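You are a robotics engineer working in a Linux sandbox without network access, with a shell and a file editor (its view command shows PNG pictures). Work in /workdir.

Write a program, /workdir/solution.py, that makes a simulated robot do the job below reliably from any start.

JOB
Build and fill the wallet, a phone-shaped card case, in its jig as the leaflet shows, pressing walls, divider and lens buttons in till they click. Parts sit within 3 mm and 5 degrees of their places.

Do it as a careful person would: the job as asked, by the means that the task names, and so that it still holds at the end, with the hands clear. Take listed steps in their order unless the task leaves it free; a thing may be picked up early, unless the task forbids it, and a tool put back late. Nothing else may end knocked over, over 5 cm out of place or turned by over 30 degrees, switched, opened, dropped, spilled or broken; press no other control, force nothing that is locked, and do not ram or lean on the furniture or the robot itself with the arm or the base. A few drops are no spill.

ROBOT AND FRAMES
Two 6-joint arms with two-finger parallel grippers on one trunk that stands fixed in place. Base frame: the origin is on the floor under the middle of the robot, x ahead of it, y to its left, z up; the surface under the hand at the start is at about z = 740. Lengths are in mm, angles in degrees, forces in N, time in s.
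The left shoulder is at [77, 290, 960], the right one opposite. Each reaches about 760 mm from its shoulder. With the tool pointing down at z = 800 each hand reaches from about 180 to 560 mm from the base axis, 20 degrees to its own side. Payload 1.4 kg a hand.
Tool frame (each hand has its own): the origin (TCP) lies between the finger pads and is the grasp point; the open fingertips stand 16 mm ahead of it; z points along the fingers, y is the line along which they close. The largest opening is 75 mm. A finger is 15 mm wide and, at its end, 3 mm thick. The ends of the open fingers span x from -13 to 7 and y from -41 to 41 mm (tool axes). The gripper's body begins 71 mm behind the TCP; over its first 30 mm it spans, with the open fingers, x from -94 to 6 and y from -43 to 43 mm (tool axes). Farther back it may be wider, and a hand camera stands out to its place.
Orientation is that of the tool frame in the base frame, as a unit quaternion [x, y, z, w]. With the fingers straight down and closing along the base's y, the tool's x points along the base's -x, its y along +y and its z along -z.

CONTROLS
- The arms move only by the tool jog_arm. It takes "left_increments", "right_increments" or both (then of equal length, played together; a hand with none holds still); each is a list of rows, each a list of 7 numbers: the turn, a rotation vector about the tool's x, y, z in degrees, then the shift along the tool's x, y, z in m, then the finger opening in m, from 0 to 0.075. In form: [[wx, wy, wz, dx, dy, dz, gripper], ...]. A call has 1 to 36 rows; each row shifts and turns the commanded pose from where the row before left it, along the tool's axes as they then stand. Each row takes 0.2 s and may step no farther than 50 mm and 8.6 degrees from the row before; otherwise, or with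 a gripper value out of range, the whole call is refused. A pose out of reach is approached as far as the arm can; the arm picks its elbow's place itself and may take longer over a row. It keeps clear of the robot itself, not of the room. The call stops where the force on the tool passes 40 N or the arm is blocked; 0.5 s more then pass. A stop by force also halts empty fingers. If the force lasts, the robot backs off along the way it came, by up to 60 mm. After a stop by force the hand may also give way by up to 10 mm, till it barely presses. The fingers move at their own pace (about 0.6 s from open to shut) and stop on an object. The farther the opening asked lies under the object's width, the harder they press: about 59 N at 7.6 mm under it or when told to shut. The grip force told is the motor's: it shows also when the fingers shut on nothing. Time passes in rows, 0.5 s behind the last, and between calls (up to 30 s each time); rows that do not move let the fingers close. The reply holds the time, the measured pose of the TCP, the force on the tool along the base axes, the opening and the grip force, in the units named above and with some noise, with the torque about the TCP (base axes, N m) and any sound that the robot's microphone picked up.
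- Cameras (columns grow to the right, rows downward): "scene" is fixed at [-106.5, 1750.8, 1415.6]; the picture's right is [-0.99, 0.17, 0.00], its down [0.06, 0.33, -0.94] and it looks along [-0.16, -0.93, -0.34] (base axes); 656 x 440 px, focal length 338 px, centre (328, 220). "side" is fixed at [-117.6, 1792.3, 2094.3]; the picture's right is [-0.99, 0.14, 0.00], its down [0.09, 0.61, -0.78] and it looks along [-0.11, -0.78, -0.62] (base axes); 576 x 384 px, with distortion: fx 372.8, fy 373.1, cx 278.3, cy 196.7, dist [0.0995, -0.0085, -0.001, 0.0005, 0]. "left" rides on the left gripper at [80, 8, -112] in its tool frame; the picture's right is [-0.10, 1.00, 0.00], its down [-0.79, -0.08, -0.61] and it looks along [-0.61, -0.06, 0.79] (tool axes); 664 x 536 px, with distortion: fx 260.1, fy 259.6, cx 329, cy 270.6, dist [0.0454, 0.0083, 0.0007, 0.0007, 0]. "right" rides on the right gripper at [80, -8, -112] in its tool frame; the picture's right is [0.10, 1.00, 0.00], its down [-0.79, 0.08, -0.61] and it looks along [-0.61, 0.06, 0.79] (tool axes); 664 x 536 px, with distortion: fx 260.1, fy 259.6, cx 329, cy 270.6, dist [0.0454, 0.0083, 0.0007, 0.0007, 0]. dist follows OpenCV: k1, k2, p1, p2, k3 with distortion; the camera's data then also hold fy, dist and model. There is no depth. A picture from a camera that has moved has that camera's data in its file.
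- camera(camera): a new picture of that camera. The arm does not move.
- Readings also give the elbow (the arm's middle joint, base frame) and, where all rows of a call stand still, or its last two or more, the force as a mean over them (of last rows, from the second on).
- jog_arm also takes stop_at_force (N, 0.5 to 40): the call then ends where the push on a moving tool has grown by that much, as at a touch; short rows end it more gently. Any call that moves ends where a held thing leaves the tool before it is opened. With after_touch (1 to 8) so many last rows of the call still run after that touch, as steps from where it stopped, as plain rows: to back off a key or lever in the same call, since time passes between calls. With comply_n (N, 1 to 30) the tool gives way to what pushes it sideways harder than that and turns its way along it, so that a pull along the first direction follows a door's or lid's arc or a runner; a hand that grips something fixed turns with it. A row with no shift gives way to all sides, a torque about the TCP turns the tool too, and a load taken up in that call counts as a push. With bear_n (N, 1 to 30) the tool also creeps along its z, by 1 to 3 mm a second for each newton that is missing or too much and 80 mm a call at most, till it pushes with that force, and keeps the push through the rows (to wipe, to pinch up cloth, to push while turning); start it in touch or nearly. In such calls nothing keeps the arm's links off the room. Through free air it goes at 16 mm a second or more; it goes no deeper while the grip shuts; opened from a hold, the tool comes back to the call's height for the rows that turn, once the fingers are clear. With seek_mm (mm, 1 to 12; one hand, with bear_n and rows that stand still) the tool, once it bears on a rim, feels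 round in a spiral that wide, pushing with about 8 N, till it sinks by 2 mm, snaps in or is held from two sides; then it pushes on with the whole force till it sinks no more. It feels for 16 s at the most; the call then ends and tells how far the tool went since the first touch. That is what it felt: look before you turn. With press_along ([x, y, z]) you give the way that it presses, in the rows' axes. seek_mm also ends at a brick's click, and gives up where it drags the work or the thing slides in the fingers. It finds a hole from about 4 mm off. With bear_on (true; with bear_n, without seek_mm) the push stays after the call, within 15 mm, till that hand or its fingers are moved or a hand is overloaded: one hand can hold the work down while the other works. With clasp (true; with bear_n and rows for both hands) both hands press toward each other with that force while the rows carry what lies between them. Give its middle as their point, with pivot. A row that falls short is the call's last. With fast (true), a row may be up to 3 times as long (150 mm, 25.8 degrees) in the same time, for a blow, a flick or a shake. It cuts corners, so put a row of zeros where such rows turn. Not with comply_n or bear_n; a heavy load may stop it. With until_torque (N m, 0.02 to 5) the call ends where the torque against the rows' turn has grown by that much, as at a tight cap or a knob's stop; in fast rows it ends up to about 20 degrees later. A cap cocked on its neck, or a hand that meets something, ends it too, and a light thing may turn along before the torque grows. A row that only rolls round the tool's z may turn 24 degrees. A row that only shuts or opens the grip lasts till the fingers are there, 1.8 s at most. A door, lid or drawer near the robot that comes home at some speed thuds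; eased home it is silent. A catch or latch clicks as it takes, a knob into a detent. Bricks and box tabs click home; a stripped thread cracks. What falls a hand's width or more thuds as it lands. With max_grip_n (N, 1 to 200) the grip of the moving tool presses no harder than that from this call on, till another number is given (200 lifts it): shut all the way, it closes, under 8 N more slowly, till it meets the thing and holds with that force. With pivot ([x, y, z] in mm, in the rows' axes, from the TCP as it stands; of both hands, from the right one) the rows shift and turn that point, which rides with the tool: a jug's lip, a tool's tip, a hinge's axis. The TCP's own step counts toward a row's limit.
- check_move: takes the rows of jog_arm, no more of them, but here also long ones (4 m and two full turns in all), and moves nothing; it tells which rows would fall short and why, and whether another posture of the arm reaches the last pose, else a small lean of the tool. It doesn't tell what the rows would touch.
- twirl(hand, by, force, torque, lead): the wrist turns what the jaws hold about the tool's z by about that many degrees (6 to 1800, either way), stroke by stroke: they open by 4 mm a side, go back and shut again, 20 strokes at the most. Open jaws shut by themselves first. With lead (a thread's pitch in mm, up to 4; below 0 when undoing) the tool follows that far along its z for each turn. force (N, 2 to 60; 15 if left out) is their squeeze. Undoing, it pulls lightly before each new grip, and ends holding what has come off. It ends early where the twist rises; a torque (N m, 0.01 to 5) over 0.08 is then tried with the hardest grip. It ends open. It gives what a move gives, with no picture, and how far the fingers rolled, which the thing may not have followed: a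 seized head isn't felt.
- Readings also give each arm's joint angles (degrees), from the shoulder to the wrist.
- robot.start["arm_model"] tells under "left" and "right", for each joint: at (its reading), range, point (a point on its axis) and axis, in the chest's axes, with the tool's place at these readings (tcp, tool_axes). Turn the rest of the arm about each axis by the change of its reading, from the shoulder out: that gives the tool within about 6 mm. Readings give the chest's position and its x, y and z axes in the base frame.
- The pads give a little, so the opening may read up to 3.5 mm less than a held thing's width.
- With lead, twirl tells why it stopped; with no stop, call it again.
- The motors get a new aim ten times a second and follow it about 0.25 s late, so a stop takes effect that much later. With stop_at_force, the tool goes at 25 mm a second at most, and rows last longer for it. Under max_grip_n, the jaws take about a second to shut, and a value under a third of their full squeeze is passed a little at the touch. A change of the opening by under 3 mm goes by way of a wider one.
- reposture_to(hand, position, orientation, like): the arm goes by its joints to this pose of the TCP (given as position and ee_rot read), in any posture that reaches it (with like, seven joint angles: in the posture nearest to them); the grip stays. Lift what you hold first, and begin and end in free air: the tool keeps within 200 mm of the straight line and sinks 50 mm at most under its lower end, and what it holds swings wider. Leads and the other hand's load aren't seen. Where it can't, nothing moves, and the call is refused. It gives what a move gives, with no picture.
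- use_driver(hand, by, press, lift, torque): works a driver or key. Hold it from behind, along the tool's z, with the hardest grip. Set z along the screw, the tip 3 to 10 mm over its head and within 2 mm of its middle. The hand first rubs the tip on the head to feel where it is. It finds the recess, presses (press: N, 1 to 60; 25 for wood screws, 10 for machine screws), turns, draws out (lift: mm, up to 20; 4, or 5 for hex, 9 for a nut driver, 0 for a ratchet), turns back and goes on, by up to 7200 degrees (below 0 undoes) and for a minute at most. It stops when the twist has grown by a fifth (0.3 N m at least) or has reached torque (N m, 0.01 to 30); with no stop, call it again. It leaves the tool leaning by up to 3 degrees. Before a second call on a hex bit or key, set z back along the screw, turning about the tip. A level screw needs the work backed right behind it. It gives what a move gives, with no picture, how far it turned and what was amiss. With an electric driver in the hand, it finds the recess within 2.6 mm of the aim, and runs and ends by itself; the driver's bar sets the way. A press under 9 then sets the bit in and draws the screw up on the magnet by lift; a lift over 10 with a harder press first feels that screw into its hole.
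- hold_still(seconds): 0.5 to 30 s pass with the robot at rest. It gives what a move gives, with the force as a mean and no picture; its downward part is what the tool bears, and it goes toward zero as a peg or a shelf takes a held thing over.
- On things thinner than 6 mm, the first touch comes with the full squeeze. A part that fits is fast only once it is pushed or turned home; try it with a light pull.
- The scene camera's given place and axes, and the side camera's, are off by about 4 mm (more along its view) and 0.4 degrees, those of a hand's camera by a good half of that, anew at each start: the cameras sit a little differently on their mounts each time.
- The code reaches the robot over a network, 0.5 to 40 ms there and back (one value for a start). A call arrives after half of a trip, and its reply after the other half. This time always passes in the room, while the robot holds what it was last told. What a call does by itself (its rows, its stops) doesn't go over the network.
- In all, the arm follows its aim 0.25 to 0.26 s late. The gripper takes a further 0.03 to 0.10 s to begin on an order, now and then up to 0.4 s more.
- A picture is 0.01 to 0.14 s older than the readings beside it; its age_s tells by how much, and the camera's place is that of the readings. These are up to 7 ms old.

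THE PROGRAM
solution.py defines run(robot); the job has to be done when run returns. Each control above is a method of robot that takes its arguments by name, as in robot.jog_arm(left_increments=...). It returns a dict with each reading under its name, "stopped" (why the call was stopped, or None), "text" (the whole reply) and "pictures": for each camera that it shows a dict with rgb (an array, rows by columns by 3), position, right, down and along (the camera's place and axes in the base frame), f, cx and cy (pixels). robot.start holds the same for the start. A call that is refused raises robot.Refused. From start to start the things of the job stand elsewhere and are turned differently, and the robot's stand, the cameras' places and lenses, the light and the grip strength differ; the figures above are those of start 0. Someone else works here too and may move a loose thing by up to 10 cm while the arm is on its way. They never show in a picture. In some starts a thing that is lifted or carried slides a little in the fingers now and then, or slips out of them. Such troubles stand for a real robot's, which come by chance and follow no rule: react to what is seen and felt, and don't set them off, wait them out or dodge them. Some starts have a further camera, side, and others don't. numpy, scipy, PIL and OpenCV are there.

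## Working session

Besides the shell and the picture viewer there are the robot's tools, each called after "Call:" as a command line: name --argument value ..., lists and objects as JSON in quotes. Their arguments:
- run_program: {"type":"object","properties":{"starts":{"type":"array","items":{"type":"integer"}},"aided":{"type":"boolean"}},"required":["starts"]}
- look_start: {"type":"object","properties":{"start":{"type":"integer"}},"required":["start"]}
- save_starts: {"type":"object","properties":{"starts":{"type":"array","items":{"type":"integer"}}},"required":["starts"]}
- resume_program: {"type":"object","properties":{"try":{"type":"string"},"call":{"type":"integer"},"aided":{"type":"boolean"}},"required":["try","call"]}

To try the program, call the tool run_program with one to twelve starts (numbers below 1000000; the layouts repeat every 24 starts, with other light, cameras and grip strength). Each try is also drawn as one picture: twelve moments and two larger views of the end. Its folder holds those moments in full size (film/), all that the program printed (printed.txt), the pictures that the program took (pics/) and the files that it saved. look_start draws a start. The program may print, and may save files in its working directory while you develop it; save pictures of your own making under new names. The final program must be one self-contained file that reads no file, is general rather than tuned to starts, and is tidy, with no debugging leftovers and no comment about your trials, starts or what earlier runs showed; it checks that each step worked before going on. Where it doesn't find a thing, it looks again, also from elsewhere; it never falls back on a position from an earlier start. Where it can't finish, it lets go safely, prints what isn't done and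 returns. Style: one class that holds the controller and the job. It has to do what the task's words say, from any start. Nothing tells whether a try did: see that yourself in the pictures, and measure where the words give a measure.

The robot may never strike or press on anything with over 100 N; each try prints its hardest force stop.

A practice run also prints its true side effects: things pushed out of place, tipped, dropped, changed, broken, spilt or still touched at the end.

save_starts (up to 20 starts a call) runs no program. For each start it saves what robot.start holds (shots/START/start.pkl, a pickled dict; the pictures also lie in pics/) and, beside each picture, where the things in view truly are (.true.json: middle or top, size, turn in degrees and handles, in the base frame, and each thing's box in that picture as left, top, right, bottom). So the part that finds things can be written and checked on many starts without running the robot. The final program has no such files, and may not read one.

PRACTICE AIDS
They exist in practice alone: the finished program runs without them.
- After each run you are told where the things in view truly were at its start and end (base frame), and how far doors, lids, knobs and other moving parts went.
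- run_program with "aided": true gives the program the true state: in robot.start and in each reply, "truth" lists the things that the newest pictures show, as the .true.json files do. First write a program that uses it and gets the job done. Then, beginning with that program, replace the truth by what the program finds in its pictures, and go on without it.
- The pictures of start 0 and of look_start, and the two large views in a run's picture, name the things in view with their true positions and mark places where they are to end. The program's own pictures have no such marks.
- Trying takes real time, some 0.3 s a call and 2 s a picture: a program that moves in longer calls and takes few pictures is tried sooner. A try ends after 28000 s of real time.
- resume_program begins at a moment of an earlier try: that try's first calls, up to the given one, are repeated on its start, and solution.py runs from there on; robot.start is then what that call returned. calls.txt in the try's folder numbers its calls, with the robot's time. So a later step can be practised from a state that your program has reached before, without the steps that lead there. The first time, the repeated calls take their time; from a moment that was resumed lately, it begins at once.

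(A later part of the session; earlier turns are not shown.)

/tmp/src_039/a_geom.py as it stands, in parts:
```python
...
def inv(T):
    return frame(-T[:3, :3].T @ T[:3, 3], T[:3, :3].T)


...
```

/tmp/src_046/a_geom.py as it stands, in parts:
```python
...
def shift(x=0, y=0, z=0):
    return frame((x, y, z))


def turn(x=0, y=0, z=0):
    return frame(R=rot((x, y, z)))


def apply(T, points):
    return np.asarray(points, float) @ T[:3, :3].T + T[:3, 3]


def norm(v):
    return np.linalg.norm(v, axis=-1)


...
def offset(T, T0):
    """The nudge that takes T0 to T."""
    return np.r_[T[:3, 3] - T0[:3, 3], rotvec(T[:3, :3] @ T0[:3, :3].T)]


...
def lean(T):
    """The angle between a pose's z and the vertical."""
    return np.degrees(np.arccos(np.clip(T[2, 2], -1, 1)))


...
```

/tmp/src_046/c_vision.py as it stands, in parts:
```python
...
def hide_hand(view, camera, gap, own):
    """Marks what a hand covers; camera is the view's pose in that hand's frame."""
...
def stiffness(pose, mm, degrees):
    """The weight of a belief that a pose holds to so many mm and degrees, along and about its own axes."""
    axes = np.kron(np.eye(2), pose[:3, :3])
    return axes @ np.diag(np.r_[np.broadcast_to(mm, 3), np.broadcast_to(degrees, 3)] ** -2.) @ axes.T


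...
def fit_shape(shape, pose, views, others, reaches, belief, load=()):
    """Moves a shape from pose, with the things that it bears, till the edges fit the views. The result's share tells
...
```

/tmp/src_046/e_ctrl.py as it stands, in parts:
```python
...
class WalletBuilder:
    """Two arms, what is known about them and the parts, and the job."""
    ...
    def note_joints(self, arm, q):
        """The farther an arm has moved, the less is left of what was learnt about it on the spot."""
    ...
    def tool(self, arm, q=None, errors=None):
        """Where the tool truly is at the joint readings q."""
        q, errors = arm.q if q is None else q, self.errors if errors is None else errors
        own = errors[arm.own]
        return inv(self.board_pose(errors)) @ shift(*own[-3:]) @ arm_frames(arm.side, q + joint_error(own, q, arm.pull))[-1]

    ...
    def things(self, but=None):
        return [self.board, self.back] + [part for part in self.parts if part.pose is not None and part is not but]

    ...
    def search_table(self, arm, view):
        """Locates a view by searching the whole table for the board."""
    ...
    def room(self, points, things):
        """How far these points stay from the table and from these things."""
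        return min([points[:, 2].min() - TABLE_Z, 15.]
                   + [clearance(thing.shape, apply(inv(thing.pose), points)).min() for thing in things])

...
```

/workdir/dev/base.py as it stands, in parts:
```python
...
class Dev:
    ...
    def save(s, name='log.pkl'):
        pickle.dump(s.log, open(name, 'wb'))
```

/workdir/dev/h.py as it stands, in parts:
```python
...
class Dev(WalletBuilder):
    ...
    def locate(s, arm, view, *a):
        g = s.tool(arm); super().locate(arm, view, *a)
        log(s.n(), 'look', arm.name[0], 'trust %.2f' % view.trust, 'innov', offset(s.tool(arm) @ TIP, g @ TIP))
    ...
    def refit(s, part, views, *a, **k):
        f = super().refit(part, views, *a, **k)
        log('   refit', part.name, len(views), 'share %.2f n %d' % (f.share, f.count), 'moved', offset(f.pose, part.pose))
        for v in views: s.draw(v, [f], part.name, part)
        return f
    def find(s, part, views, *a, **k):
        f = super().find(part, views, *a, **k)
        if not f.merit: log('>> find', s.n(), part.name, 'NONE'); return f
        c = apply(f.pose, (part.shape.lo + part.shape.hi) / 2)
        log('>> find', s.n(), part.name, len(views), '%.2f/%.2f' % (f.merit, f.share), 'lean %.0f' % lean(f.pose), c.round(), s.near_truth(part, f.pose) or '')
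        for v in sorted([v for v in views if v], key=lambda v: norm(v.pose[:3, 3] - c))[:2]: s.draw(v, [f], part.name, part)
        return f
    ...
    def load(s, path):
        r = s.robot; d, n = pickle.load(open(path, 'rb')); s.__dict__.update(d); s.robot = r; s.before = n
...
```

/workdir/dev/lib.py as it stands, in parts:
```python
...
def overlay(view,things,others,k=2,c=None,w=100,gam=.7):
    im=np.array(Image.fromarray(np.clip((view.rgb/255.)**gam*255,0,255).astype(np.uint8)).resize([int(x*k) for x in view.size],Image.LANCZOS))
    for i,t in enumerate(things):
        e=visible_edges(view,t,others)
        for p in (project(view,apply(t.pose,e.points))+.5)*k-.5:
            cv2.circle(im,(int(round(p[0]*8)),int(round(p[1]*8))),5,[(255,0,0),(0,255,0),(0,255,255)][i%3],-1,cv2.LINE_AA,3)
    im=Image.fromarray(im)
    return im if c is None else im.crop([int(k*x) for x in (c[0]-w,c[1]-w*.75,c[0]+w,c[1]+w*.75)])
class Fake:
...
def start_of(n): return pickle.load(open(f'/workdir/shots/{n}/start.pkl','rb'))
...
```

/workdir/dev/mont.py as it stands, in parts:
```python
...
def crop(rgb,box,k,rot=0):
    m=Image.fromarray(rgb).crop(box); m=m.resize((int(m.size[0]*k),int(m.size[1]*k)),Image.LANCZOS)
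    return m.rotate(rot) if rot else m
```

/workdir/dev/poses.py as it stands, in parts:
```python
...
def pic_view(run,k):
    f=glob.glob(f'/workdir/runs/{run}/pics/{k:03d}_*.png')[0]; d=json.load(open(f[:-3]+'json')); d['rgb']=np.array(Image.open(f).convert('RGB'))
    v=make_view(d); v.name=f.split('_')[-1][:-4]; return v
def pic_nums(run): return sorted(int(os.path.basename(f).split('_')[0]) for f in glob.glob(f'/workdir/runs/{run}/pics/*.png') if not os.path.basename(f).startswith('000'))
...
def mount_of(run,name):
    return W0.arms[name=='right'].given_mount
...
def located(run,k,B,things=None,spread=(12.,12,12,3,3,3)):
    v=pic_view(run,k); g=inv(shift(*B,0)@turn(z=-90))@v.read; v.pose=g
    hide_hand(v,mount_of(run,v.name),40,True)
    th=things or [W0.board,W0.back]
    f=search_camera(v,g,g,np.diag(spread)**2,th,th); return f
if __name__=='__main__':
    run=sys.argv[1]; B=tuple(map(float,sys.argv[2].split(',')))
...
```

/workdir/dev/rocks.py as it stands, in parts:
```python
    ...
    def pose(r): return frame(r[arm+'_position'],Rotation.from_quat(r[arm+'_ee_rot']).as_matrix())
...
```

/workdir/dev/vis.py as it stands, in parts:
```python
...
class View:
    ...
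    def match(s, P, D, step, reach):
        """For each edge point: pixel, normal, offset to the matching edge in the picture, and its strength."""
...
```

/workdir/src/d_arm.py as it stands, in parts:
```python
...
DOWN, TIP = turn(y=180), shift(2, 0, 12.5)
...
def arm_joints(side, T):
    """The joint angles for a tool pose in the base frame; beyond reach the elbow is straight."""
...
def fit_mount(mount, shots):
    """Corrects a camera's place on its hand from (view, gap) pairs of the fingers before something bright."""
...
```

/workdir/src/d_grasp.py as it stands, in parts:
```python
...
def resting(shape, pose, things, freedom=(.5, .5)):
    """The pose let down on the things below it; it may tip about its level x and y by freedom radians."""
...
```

View /tmp/a.png

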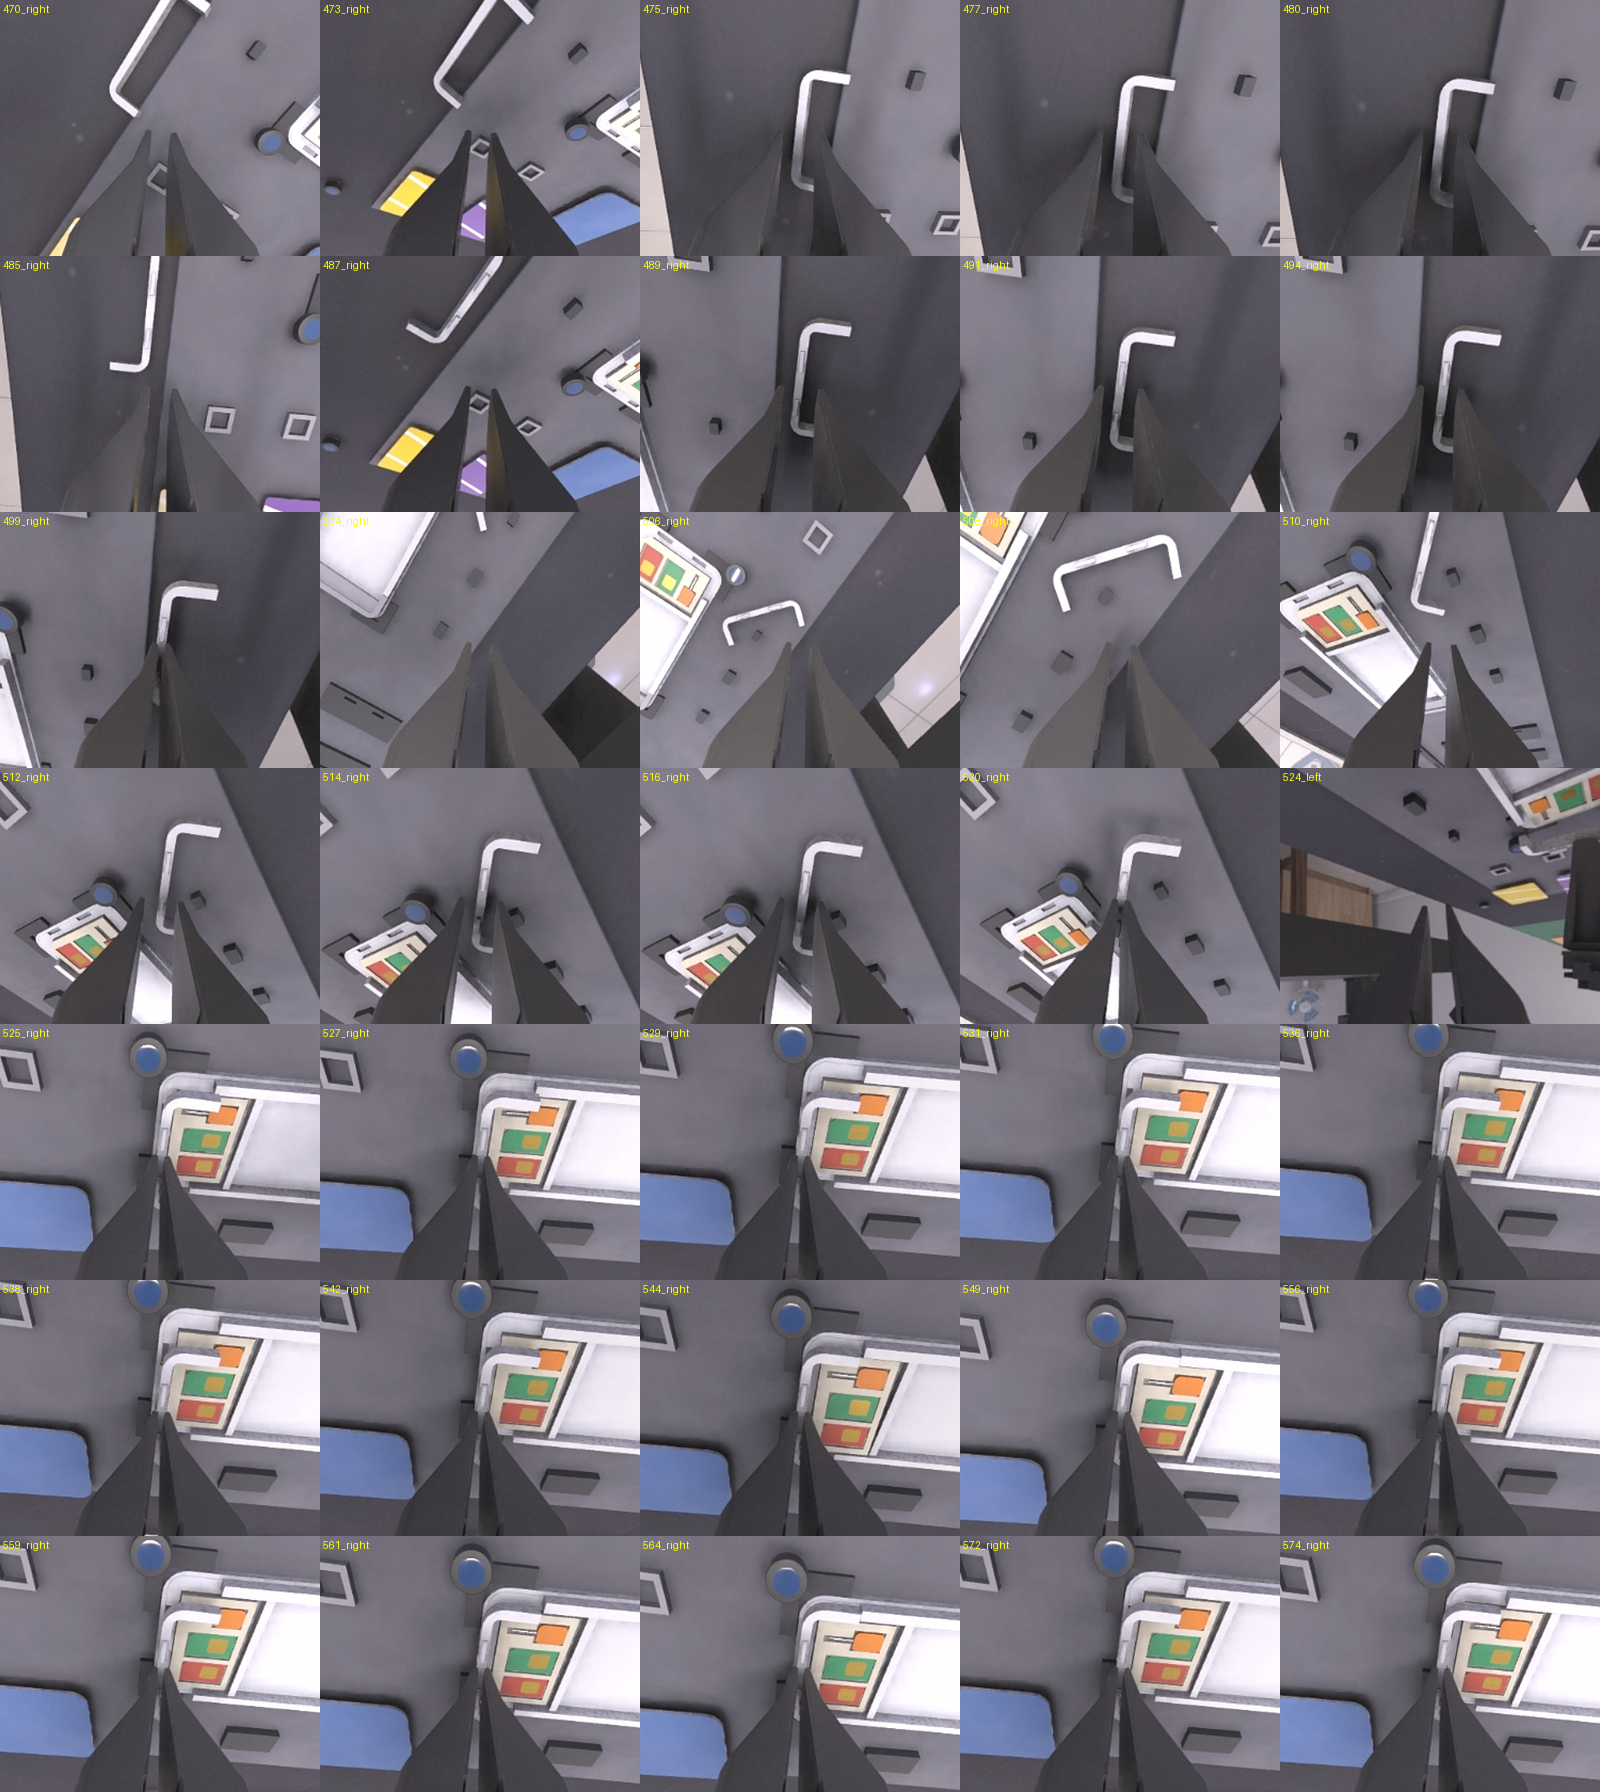

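```bash
cd /workdir; cat > /tmp/t.py <<'EOF'
exec(open('/workdir/dev/poses.py').read().split("if __name__")[0])
run='046_start113'; B=(425,-95)
W0=w=WalletBuilder(Fake(start_of(113)))
for p in w.parts[:8]: p.pose,p.done,p.on_stand=p.seat,True,False
part=w.parts[8]; part.upset=True
out={}
for ks,c in (((470,473),(84,-146)),((485,487),(84,-146)),((508,510),(72,-76)),((745,747),(108,-82)),):
    views=[located(run,k,B,w.things(part)) for k in ks]
    for v in views: v.hidden[:]=0; hide_hand(v,mount_of(run,v.name),10,True)
    part.pose=None
    f=w.find(part,views,c[0]+np.array((-70,70)),c[1]+np.array((-70,70)))
    print(ks,[round(v.trust,2) for v in views],'merit %.2f share %.2f n %d lean %.0f'%(f.merit,f.share,f.count,lean(f.pose)),f.pose[:3,3])
    centre=shift(*(part.shape.lo + part.shape.hi) / 2); others=w.things(part)
    for flip in (0,180):
        s0=f.pose@shift(z=3.9)@turn(y=flip)@shift(z=-3.9)
        for seed in (s0,resting(part.shape,s0,others,(.6,.4))):
            g=fit_shape(part.shape, seed, views, others, (6, 4, 3, 2, 1.5, 1.2, 1.2), stiffness(seed, (4, 4, 3), (8, 5, 5)))
            print('   flip',flip,'share %.2f n %d lean %.0f room %.1f'%(g.share,g.count,lean(g.pose),w.room(apply(g.pose,part.shape.points),others)),g.pose[:3,3])
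    out[ks]=(views,f.pose)
pickle.dump(out,open('/tmp/v113.pkl','wb'))
EOF
python3 /tmp/t.py
```

```text
(470, 473) [np.float64(0.74), np.float64(0.68)] merit 0.95 share 0.74 n 232 lean 17 [  87.42 -143.17  742.64]
   flip 0 share 0.74 n 231 lean 20 room -0.6 [  87.44 -142.87  742.07]
   flip 0 share 0.74 n 232 lean 20 room -0.6 [  87.45 -142.87  742.06]
   flip 180 share 0.65 n 236 lean 160 room 0.2 [  87.43 -145.48  749.39]
   flip 180 share 0.65 n 236 lean 160 room 0.2 [  87.43 -145.48  749.35]
(485, 487) [np.float64(0.76), np.float64(0.69)] merit 0.93 share 0.73 n 219 lean 6 [  87.16 -137.43  742.51]
   flip 0 share 0.73 n 219 lean 1 room -2.5 [  87.5  -137.87  740.01]
   flip 0 share 0.73 n 219 lean 1 room -2.5 [  87.5  -137.87  740.01]
   flip 180 share 0.71 n 238 lean 179 room -0.4 [  87.51 -137.95  747.78]
   flip 180 share 0.71 n 238 lean 180 room -0.4 [  87.51 -137.94  747.74]
(508, 510) [np.float64(0.76), np.float64(0.67)] merit 0.89 share 0.77 n 200 lean 7 [ 73.31 -76.8  751.51]
   flip 0 share 0.77 n 200 lean 1 room -2.3 [ 72.81 -77.19 749.15]
   flip 0 share 0.77 n 200 lean 1 room -2.3 [ 72.82 -77.18 749.15]
   flip 180 share 0.77 n 208 lean 180 room -0.2 [ 72.73 -77.3  756.72]
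   flip 180 share 0.77 n 209 lean 180 room -0.2 [ 72.73 -77.3  756.6 ]
(745, 747) [np.float64(0.68), np.float64(0.68)] merit 0.93 share 0.78 n 201 lean 6 [111.19 -86.65 751.52]
   flip 0 share 0.78 n 201 lean 3 room -2.3 [110.72 -87.03 749.15]
   flip 0 share 0.78 n 201 lean 3 room -2.3 [110.72 -87.03 749.15]
   flip 180 share 0.74 n 219 lean 177 room -0.9 [110.37 -86.83 756.98]
   flip 180 share 0.74 n 219 lean 178 room -0.8 [110.39 -86.84 756.83]
```

```bash
cd /workdir; cat > /tmp/t2.py <<'EOF'
exec(open('/workdir/dev/poses.py').read().split("if __name__")[0])
run='046_start98'
W0=WalletBuilder(Fake(start_of(98))); w=WalletBuilder(Fake(start_of(98)))
gaps={15:60,17:10,24:60,26:10,78:71,80:71,109:71,114:71,116:58,118:58,64:17,66:17,69:17,59:30,57:30,55:30}
shots=[]
for k in pic_nums(run):
    if k>118: break
    v=pic_view(run,k); arm=w.arms[v.name=='right']
    w.note_joints(arm,arm_joints(arm.side,v.read@inv(arm.given_mount))); arm.gap=gaps.get(k,10)
    v.pose=g=w.tool(arm)@arm.mount; hide_hand(v,arm.mount,arm.gap,True); t0=w.tool(arm)
    if k==80: w.parts[0].landmark=True
    if k==78: w.parts[0].landmark=False
    if k<=10: w.search_table(arm,v)
    else: w.locate(arm,v)
    if k in (15,24): shots=[(v,60)]
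    if k in (17,26):
        arm.mount,sh=fit_mount(arm.given_mount,shots+[(v,10)]); print('mount',sh,offset(arm.mount,arm.given_mount))
    if k>=64 or k<30: print(k,v.name[0],'%.2f'%v.trust,'tip',(w.tool(arm)@TIP)[:3,3],'innov',offset(w.tool(arm)@TIP,t0@TIP),'q',arm.q.round())
    if k in (78,80,109,114):
        p=w.parts[0]; f=w.refit(p,[v],stiffness(p.pose,(2,2,.1),(.2,.2,3))); print('    insert share %.2f'%f.share,offset(f.pose,p.pose))
        pickle.dump((v,g,w.errors.copy()),open('/tmp/v98_%d.pkl'%k,'wb'))
EOF
python3 /tmp/t2.py
```

```text
6 l 0.82 tip [-176.15 -115.18  969.14] innov [-92.6  -75.54   1.4    1.43   0.16  -0.6 ] q [-29.  41. -42.  -2.   0.  29.]
10 r 0.78 tip [ -10.17 -112.99  966.34] innov [ 7.3   2.13  0.98 -2.03 -1.43 -0.37] q [ 29.  41. -41.  -4.   1. -29.]
15 l 0.82 tip [-16.67 -52.4  789.1 ] innov [-4.39 -0.32 -3.46 -0.12  0.51 -0.04] q [-46.  63. -39. -45.  20.  42.]
mount 1.0 [ 0.6  -0.08 -1.41  0.02 -0.08  0.09]
17 l 0.82 tip [-18.25 -53.56 785.57] innov [ 0.46 -0.55 -0.14  0.01 -0.02 -0.07] q [-46.  63. -39. -44.  20.  42.]
21 r 0.74 tip [-12.04  -9.54 789.12] innov [ 2.37 -1.38 -0.73 -0.19  0.11  0.15] q [ 26.  56. -27. -44.  -6. -25.]
24 r 0.65 tip [-11.1   -9.97 787.76] innov [ 0.02  0.25  0.14  0.03 -0.02 -0.02] q [ 26.  56. -27. -44.  -6. -25.]
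mount 0.25 [ 1.66  1.71 -2.73  0.05 -0.02  0.16]
26 r 0.83 tip [-53.01 -84.55 887.42] innov [-1.12  0.19 -0.81 -0.02 -0.34  0.29] q [ 24.  45. -26. -19.  15. -83.]
64 r 0.78 tip [ 52.86 -42.45 778.82] innov [ 0.15  0.29 -0.79  0.01 -0.01 -0.06] q [ 27.  44.  -3. -45.  -1.  93.]
66 r 0.80 tip [-100.56 -152.74  761.51] innov [ 0.9  -1.42 -2.14 -0.04 -0.43  0.28] q [ 52.  45.  -0. -47.   0.  99.]
69 r 0.81 tip [-104.83 -148.02  756.14] innov [ 1.01  0.53 -0.65  0.04 -0.09 -0.08] q [ 52.  45.  -0. -49.   0.  99.]
78 r 0.91 tip [ -0.18  86.14 792.66] innov [-2.78  9.82 18.27  3.43  1.51  0.35] q [ 22.  74. -60. -36.  -8. -20.]
    insert share 0.88 [ 0.02 -0.    0.06  0.09  0.03 -0.11]
80 r 0.18 tip [  1.94  82.92 770.79] innov [0. 0. 0. 0. 0. 0.] q [ 22.  79. -65. -34.  -8. -20.]
    insert share 0.10 [-5.14 -1.33  0.    0.02  0.05 -6.83]
109 r 0.18 tip [  0.23  86.3  771.44] innov [0. 0. 0. 0. 0. 0.] q [ 22.  78. -63. -36.  -8. -21.]
    insert share 0.10 [-1.87  1.53  0.    0.01 -0.03  5.94]
114 r 0.77 tip [ -3.42 101.01 783.41] innov [-3.4  17.12 12.89  2.09  0.86 -0.23] q [ 23.  65. -37. -56. -12. -20.]
    insert share 0.38 [-0.95  0.15  0.01  0.11 -0.02  4.38]
116 r 0.55 tip [ -8.91 -19.56 834.61] innov [ -0.3  -13.65  -8.86  -1.88  -0.68  -0.28] q [  16.   46.  -16.  -36.   14. -107.]
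118 r 0.62 tip [116.33 -23.32 835.97] innov [ 1.37  2.73  1.68  0.49  0.16 -0.35] q [  0.  42. -10. -35.  15. -90.]
```

```bash
cd /workdir; grep -o '"age_s": [0-9.]*' runs/046_start98/pics/{069,078,080,109,114,116}_right.json | awk '{printf "%s ", $2}'; echo; python3 - <<'EOF'
import glob,re,numpy as np
for f in sorted(glob.glob('/workdir/runs/04[0-5]*/live.txt')):
    L=open(f).read().split('\n'); o=[]
    for l in L:
        m=re.match(r'(\d+) look (\w) trust ([\d.]+) innov \[(.*)\]',l)
        if m and int(m[1])>36:
            d=np.array(m[4].split(),float)
            if np.linalg.norm(d[:3])>9 : o.append('%s%s t%s %s'%(m[1],m[2],m[3],d[:4].round().astype(int)))
    print(f.split('/')[3],len(o),o[:4])
EOF
cat > /tmp/t3.py <<'EOF'
exec(open('/workdir/dev/poses.py').read().split("if __name__")[0])
run='046_start98'; W0=w=WalletBuilder(Fake(start_of(98)))
ims=[]
for k in (78,80,109,114):
    v,g,e=pickle.load(open('/tmp/v98_%d.pkl'%k,'rb'))
    if k in (80,109): v=located(run,k,(525,-95),[w.board,w.back,w.parts[0]]); print(k,v.trust,(v.pose@inv(w.arms[1].mount)@TIP)[:3,3])
    ims.append(overlay(v,[w.board,w.back,w.parts[0]],w.things(),k=1.2).crop((0,0,796,400)))
im=Image.new('RGB',(1592,800))
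for i,t in enumerate(ims): im.paste(t,(796*(i%2),400*(i//2)))
im.save('/tmp/a.png')
EOF
python3 /tmp/t3.py
```

```text
0.046 0.038 0.038 0.041 0.034 0.037 
040_start15 0 []
040_start2 2 ['64r t0.88 [-2  3 11  2]', '66r t0.86 [ 4 -8 -8 -1]']
041_start23 0 []
041_start9 0 []
042_start109 0 []
042_start110 0 []
043_start11 0 []
043_start15 0 []
043_start23 0 []
043_start4 0 []
044_start105 0 []
044_start108 0 []
044_start111 0 []
044_start119 0 []
045_start100 0 []
045_start107 0 []
045_start112 0 []
045_start116 2 ['53r t0.72 [ 0  9 -1  0]', '55r t0.69 [-5 15 -2  1]']
045_start117 0 []
045_start133 0 []
045_start96 0 []
045_start97 0 []
80 0.8495027850300388 [  6.26  66.37 756.76]
109 0.8444054246714056 [  5.93  71.24 756.71]
```

View /tmp/a.png

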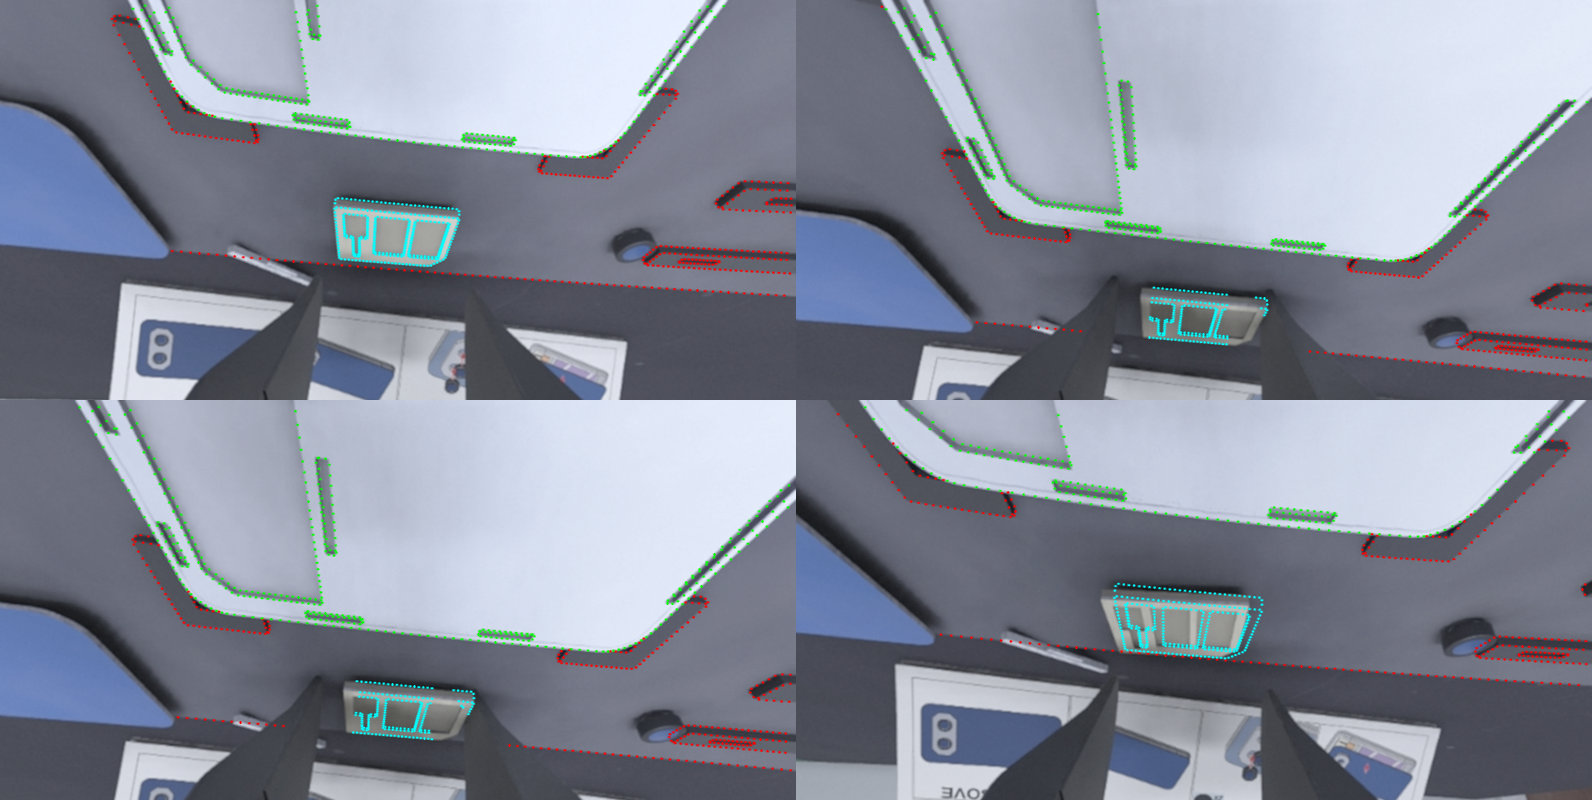

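```bash
cd /workdir; python3 - <<'EOF'
import pickle,numpy as np
S,C=pickle.load(open('/workdir/runs/040_start2/calls.pkl','rb'))
for i in range(57,72):
    n,kw,r,t=C[i]
    if n=='jog_arm':
        k=[k for k in kw if 'incr' in k][0]
        print(i+1,k[0],len(kw[k]),'%.1f'%r['clock'],r['right_joint angles'],r['right_position'],r['right_force'],r['right_ft_torque'],r['right_elbow'])
EOF
grep -E '^(6[0-9]|70) look' runs/040_start2/live.txt | cut -c1-100; grep -E '^(4[5-9]|5[0-8]) |TAKE 4|TAKE 3|PARK' runs/045_start116/live.txt | cut -c1-120 | head -24
```

```text
58 r 5 138.8 [51.3, 46.2, 0.0, 90.1, 40.7, 89.4, -98.7] [369.1, 19.1, 766.7] [-1.8, -2.0, 4.2] [0.02, 0.07, -0.01] [192.0, -136.0, 1143.0]
59 r 2 139.7 [51.3, 46.1, 0.0, 90.1, 40.8, 89.5, -98.7] [369.1, 19.2, 767.4] [-0.2, -0.3, -0.5] [0.01, -0.04, 0.02] [190.9, -136.1, 1142.9]
60 r 1 140.6 [51.3, 46.2, 0.0, 90.1, 40.8, 89.5, -98.7] [369.1, 19.3, 767.4] [0.2, -0.7, 0.6] [-0.02, -0.02, 0.02] [190.9, -136.1, 1142.9]
61 r 7 142.5 [51.4, 43.2, 0.0, 89.2, 44.4, 89.5, -98.7] [368.6, 18.9, 791.6] [1.3, 0.5, -1.0] [0.03, -0.02, 0.0] [185.1, -143.1, 1151.9]
62 r 36 150.3 [21.9, 74.8, 0.0, 22.6, 58.6, 97.5, 20.7] [606.1, -87.4, 820.5] [-6.0, -2.2, 0.5] [0.04, -0.09, 0.0] [315.0, -196.9, 1029.3]
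63 r 3 151.4 [21.8, 73.8, 0.0, 29.0, 52.9, 97.6, 20.7] [607.6, -87.5, 801.5] [7.2, 3.3, -0.1] [-0.02, 0.07, 0.03] [314.1, -198.0, 1034.1]
65 r 6 153.4 [21.8, 77.6, 0.0, 25.7, 54.1, 98.4, 20.7] [605.9, -90.9, 780.2] [-0.5, -0.4, 0.3] [0.0, 0.0, 0.02] [317.9, -197.1, 1017.2]
67 r 5 155.1 [22.1, 82.5, 0.0, 17.2, 58.1, 98.6, 20.9] [606.8, -87.9, 774.1] [0.2, -0.5, 0.6] [0.04, 0.08, 0.02] [321.0, -193.9, 994.8]
68 r 5 156.6 [22.2, 81.4, 0.0, 17.9, 57.5, 98.7, 21.1] [609.7, -86.3, 781.7] [-0.4, 0.0, -0.8] [0.02, 0.01, 0.05] [320.0, -194.0, 999.9]
69 r 5 158.2 [22.1, 80.2, 0.0, 20.5, 55.7, 98.4, 20.9] [610.6, -86.0, 781.3] [-1.3, -0.8, -1.0] [-0.02, -0.04, -0.01] [320.0, -195.0, 1004.9]
70 r 5 159.7 [22.2, 78.8, 0.0, 21.2, 55.3, 98.8, 20.9] [613.6, -85.1, 792.0] [-2.1, -0.8, -0.5] [0.04, -0.03, -0.03] [318.0, -194.9, 1010.9]
71 r 5 161.2 [22.2, 79.3, 0.0, 23.9, 54.0, 98.3, 20.8] [606.9, -86.7, 773.8] [4.4, 1.6, 1.4] [0.02, 0.0, 0.06] [318.9, -195.0, 1008.9]
72 r 5 162.7 [22.1, 79.4, 0.0, 23.2, 54.2, 98.3, 20.9] [608.2, -86.6, 775.5] [2.1, 1.1, -0.3] [0.02, 0.04, -0.01] [319.1, -195.1, 1008.1]
64 look r trust 0.88 innov [-2.21  2.99 11.02  1.71  1.27  0.25]
66 look r trust 0.86 innov [ 3.68 -7.86 -8.37 -1.43 -0.61 -0.  ]
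>> PARK 37 white end wall
>> TAKE 42 white end wall right cost 15.7 open 19 13 grip [-8.   0.   2.2] tilt 8 
45 look r trust 0.83 innov [ 0.42 -2.44 -0.47 -0.23 -0.23  0.04]
46 jog r 4  tip [ 54.87  -6.11 763.51] F [-2.  -0.9  1.4] gap 19.1 0.1 
47 look r trust 0.82 innov [-0.52 -0.22  0.24  0.08 -0.13  0.16]
48 jog r 5  tip [ 55.5   -1.72 762.03] F [ 3.5  3.1 -0.9] gap 19.1 0.0 
49 look r trust 0.82 innov [-0.66 -0.96 -0.98 -0.09 -0.09  0.15]
50 jog r 1 {'max_grip_n': 6} tip [ 53.7   -1.21 762.94] F [0.  1.3 2.3] gap 4.0 22.3 
51 jog r 1 {'max_grip_n': 50} tip [ 53.42  -1.77 762.97] F [-1.2 -0.6  3. ] gap 3.2 60.0 
52 jog r 6  tip [ 54.29 -10.52 765.64] F [ 0.8  0.4 -3.8] gap 3.2 60.7 
53 look r trust 0.72 innov [ 0.16  9.02 -1.14 -0.23  0.19  0.35]
54 jog r 18  tip [ 125.86 -191.99  763.75] F [-0.7  0.5  1. ] gap 3.2 59.9 
55 look r trust 0.69 innov [-5.29 15.2  -2.18  0.59 -0.17  0.56]
56 jog r 5  tip [ 122.26 -188.65  757.56] F [ 1.6 -0.2 -0.7] gap 3.2 59.9 
57 jog r 5  tip [ 122.78 -189.34  756.42] F [-0.5 -0.1  0. ] gap 3.2 60.6 
58 look r trust 0.69 innov [-0.02  0.57 -0.19 -0.09  0.08 -0.08]
>> TAKE 326 near long wall left cost 17.0 open 21 13 grip [-48.    1.5   3.9] tilt 0 H
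>> TAKE 379 grey end wall left cost 32.2 open 35 26 grip [-16.     6.05   2.95] tilt 8 
>> TAKE 431 white end wall right cost 9.5 open 17 13 grip [-8.  0.  4.] tilt 15 
>> TAKE 460 yellow card right cost 10.9 open 67 60 grip [0.  0.  0.1] tilt 38 
>> TAKE 497 purple card right cost 11.2 open 67 60 grip [0.  0.  0.1] tilt 38 
```

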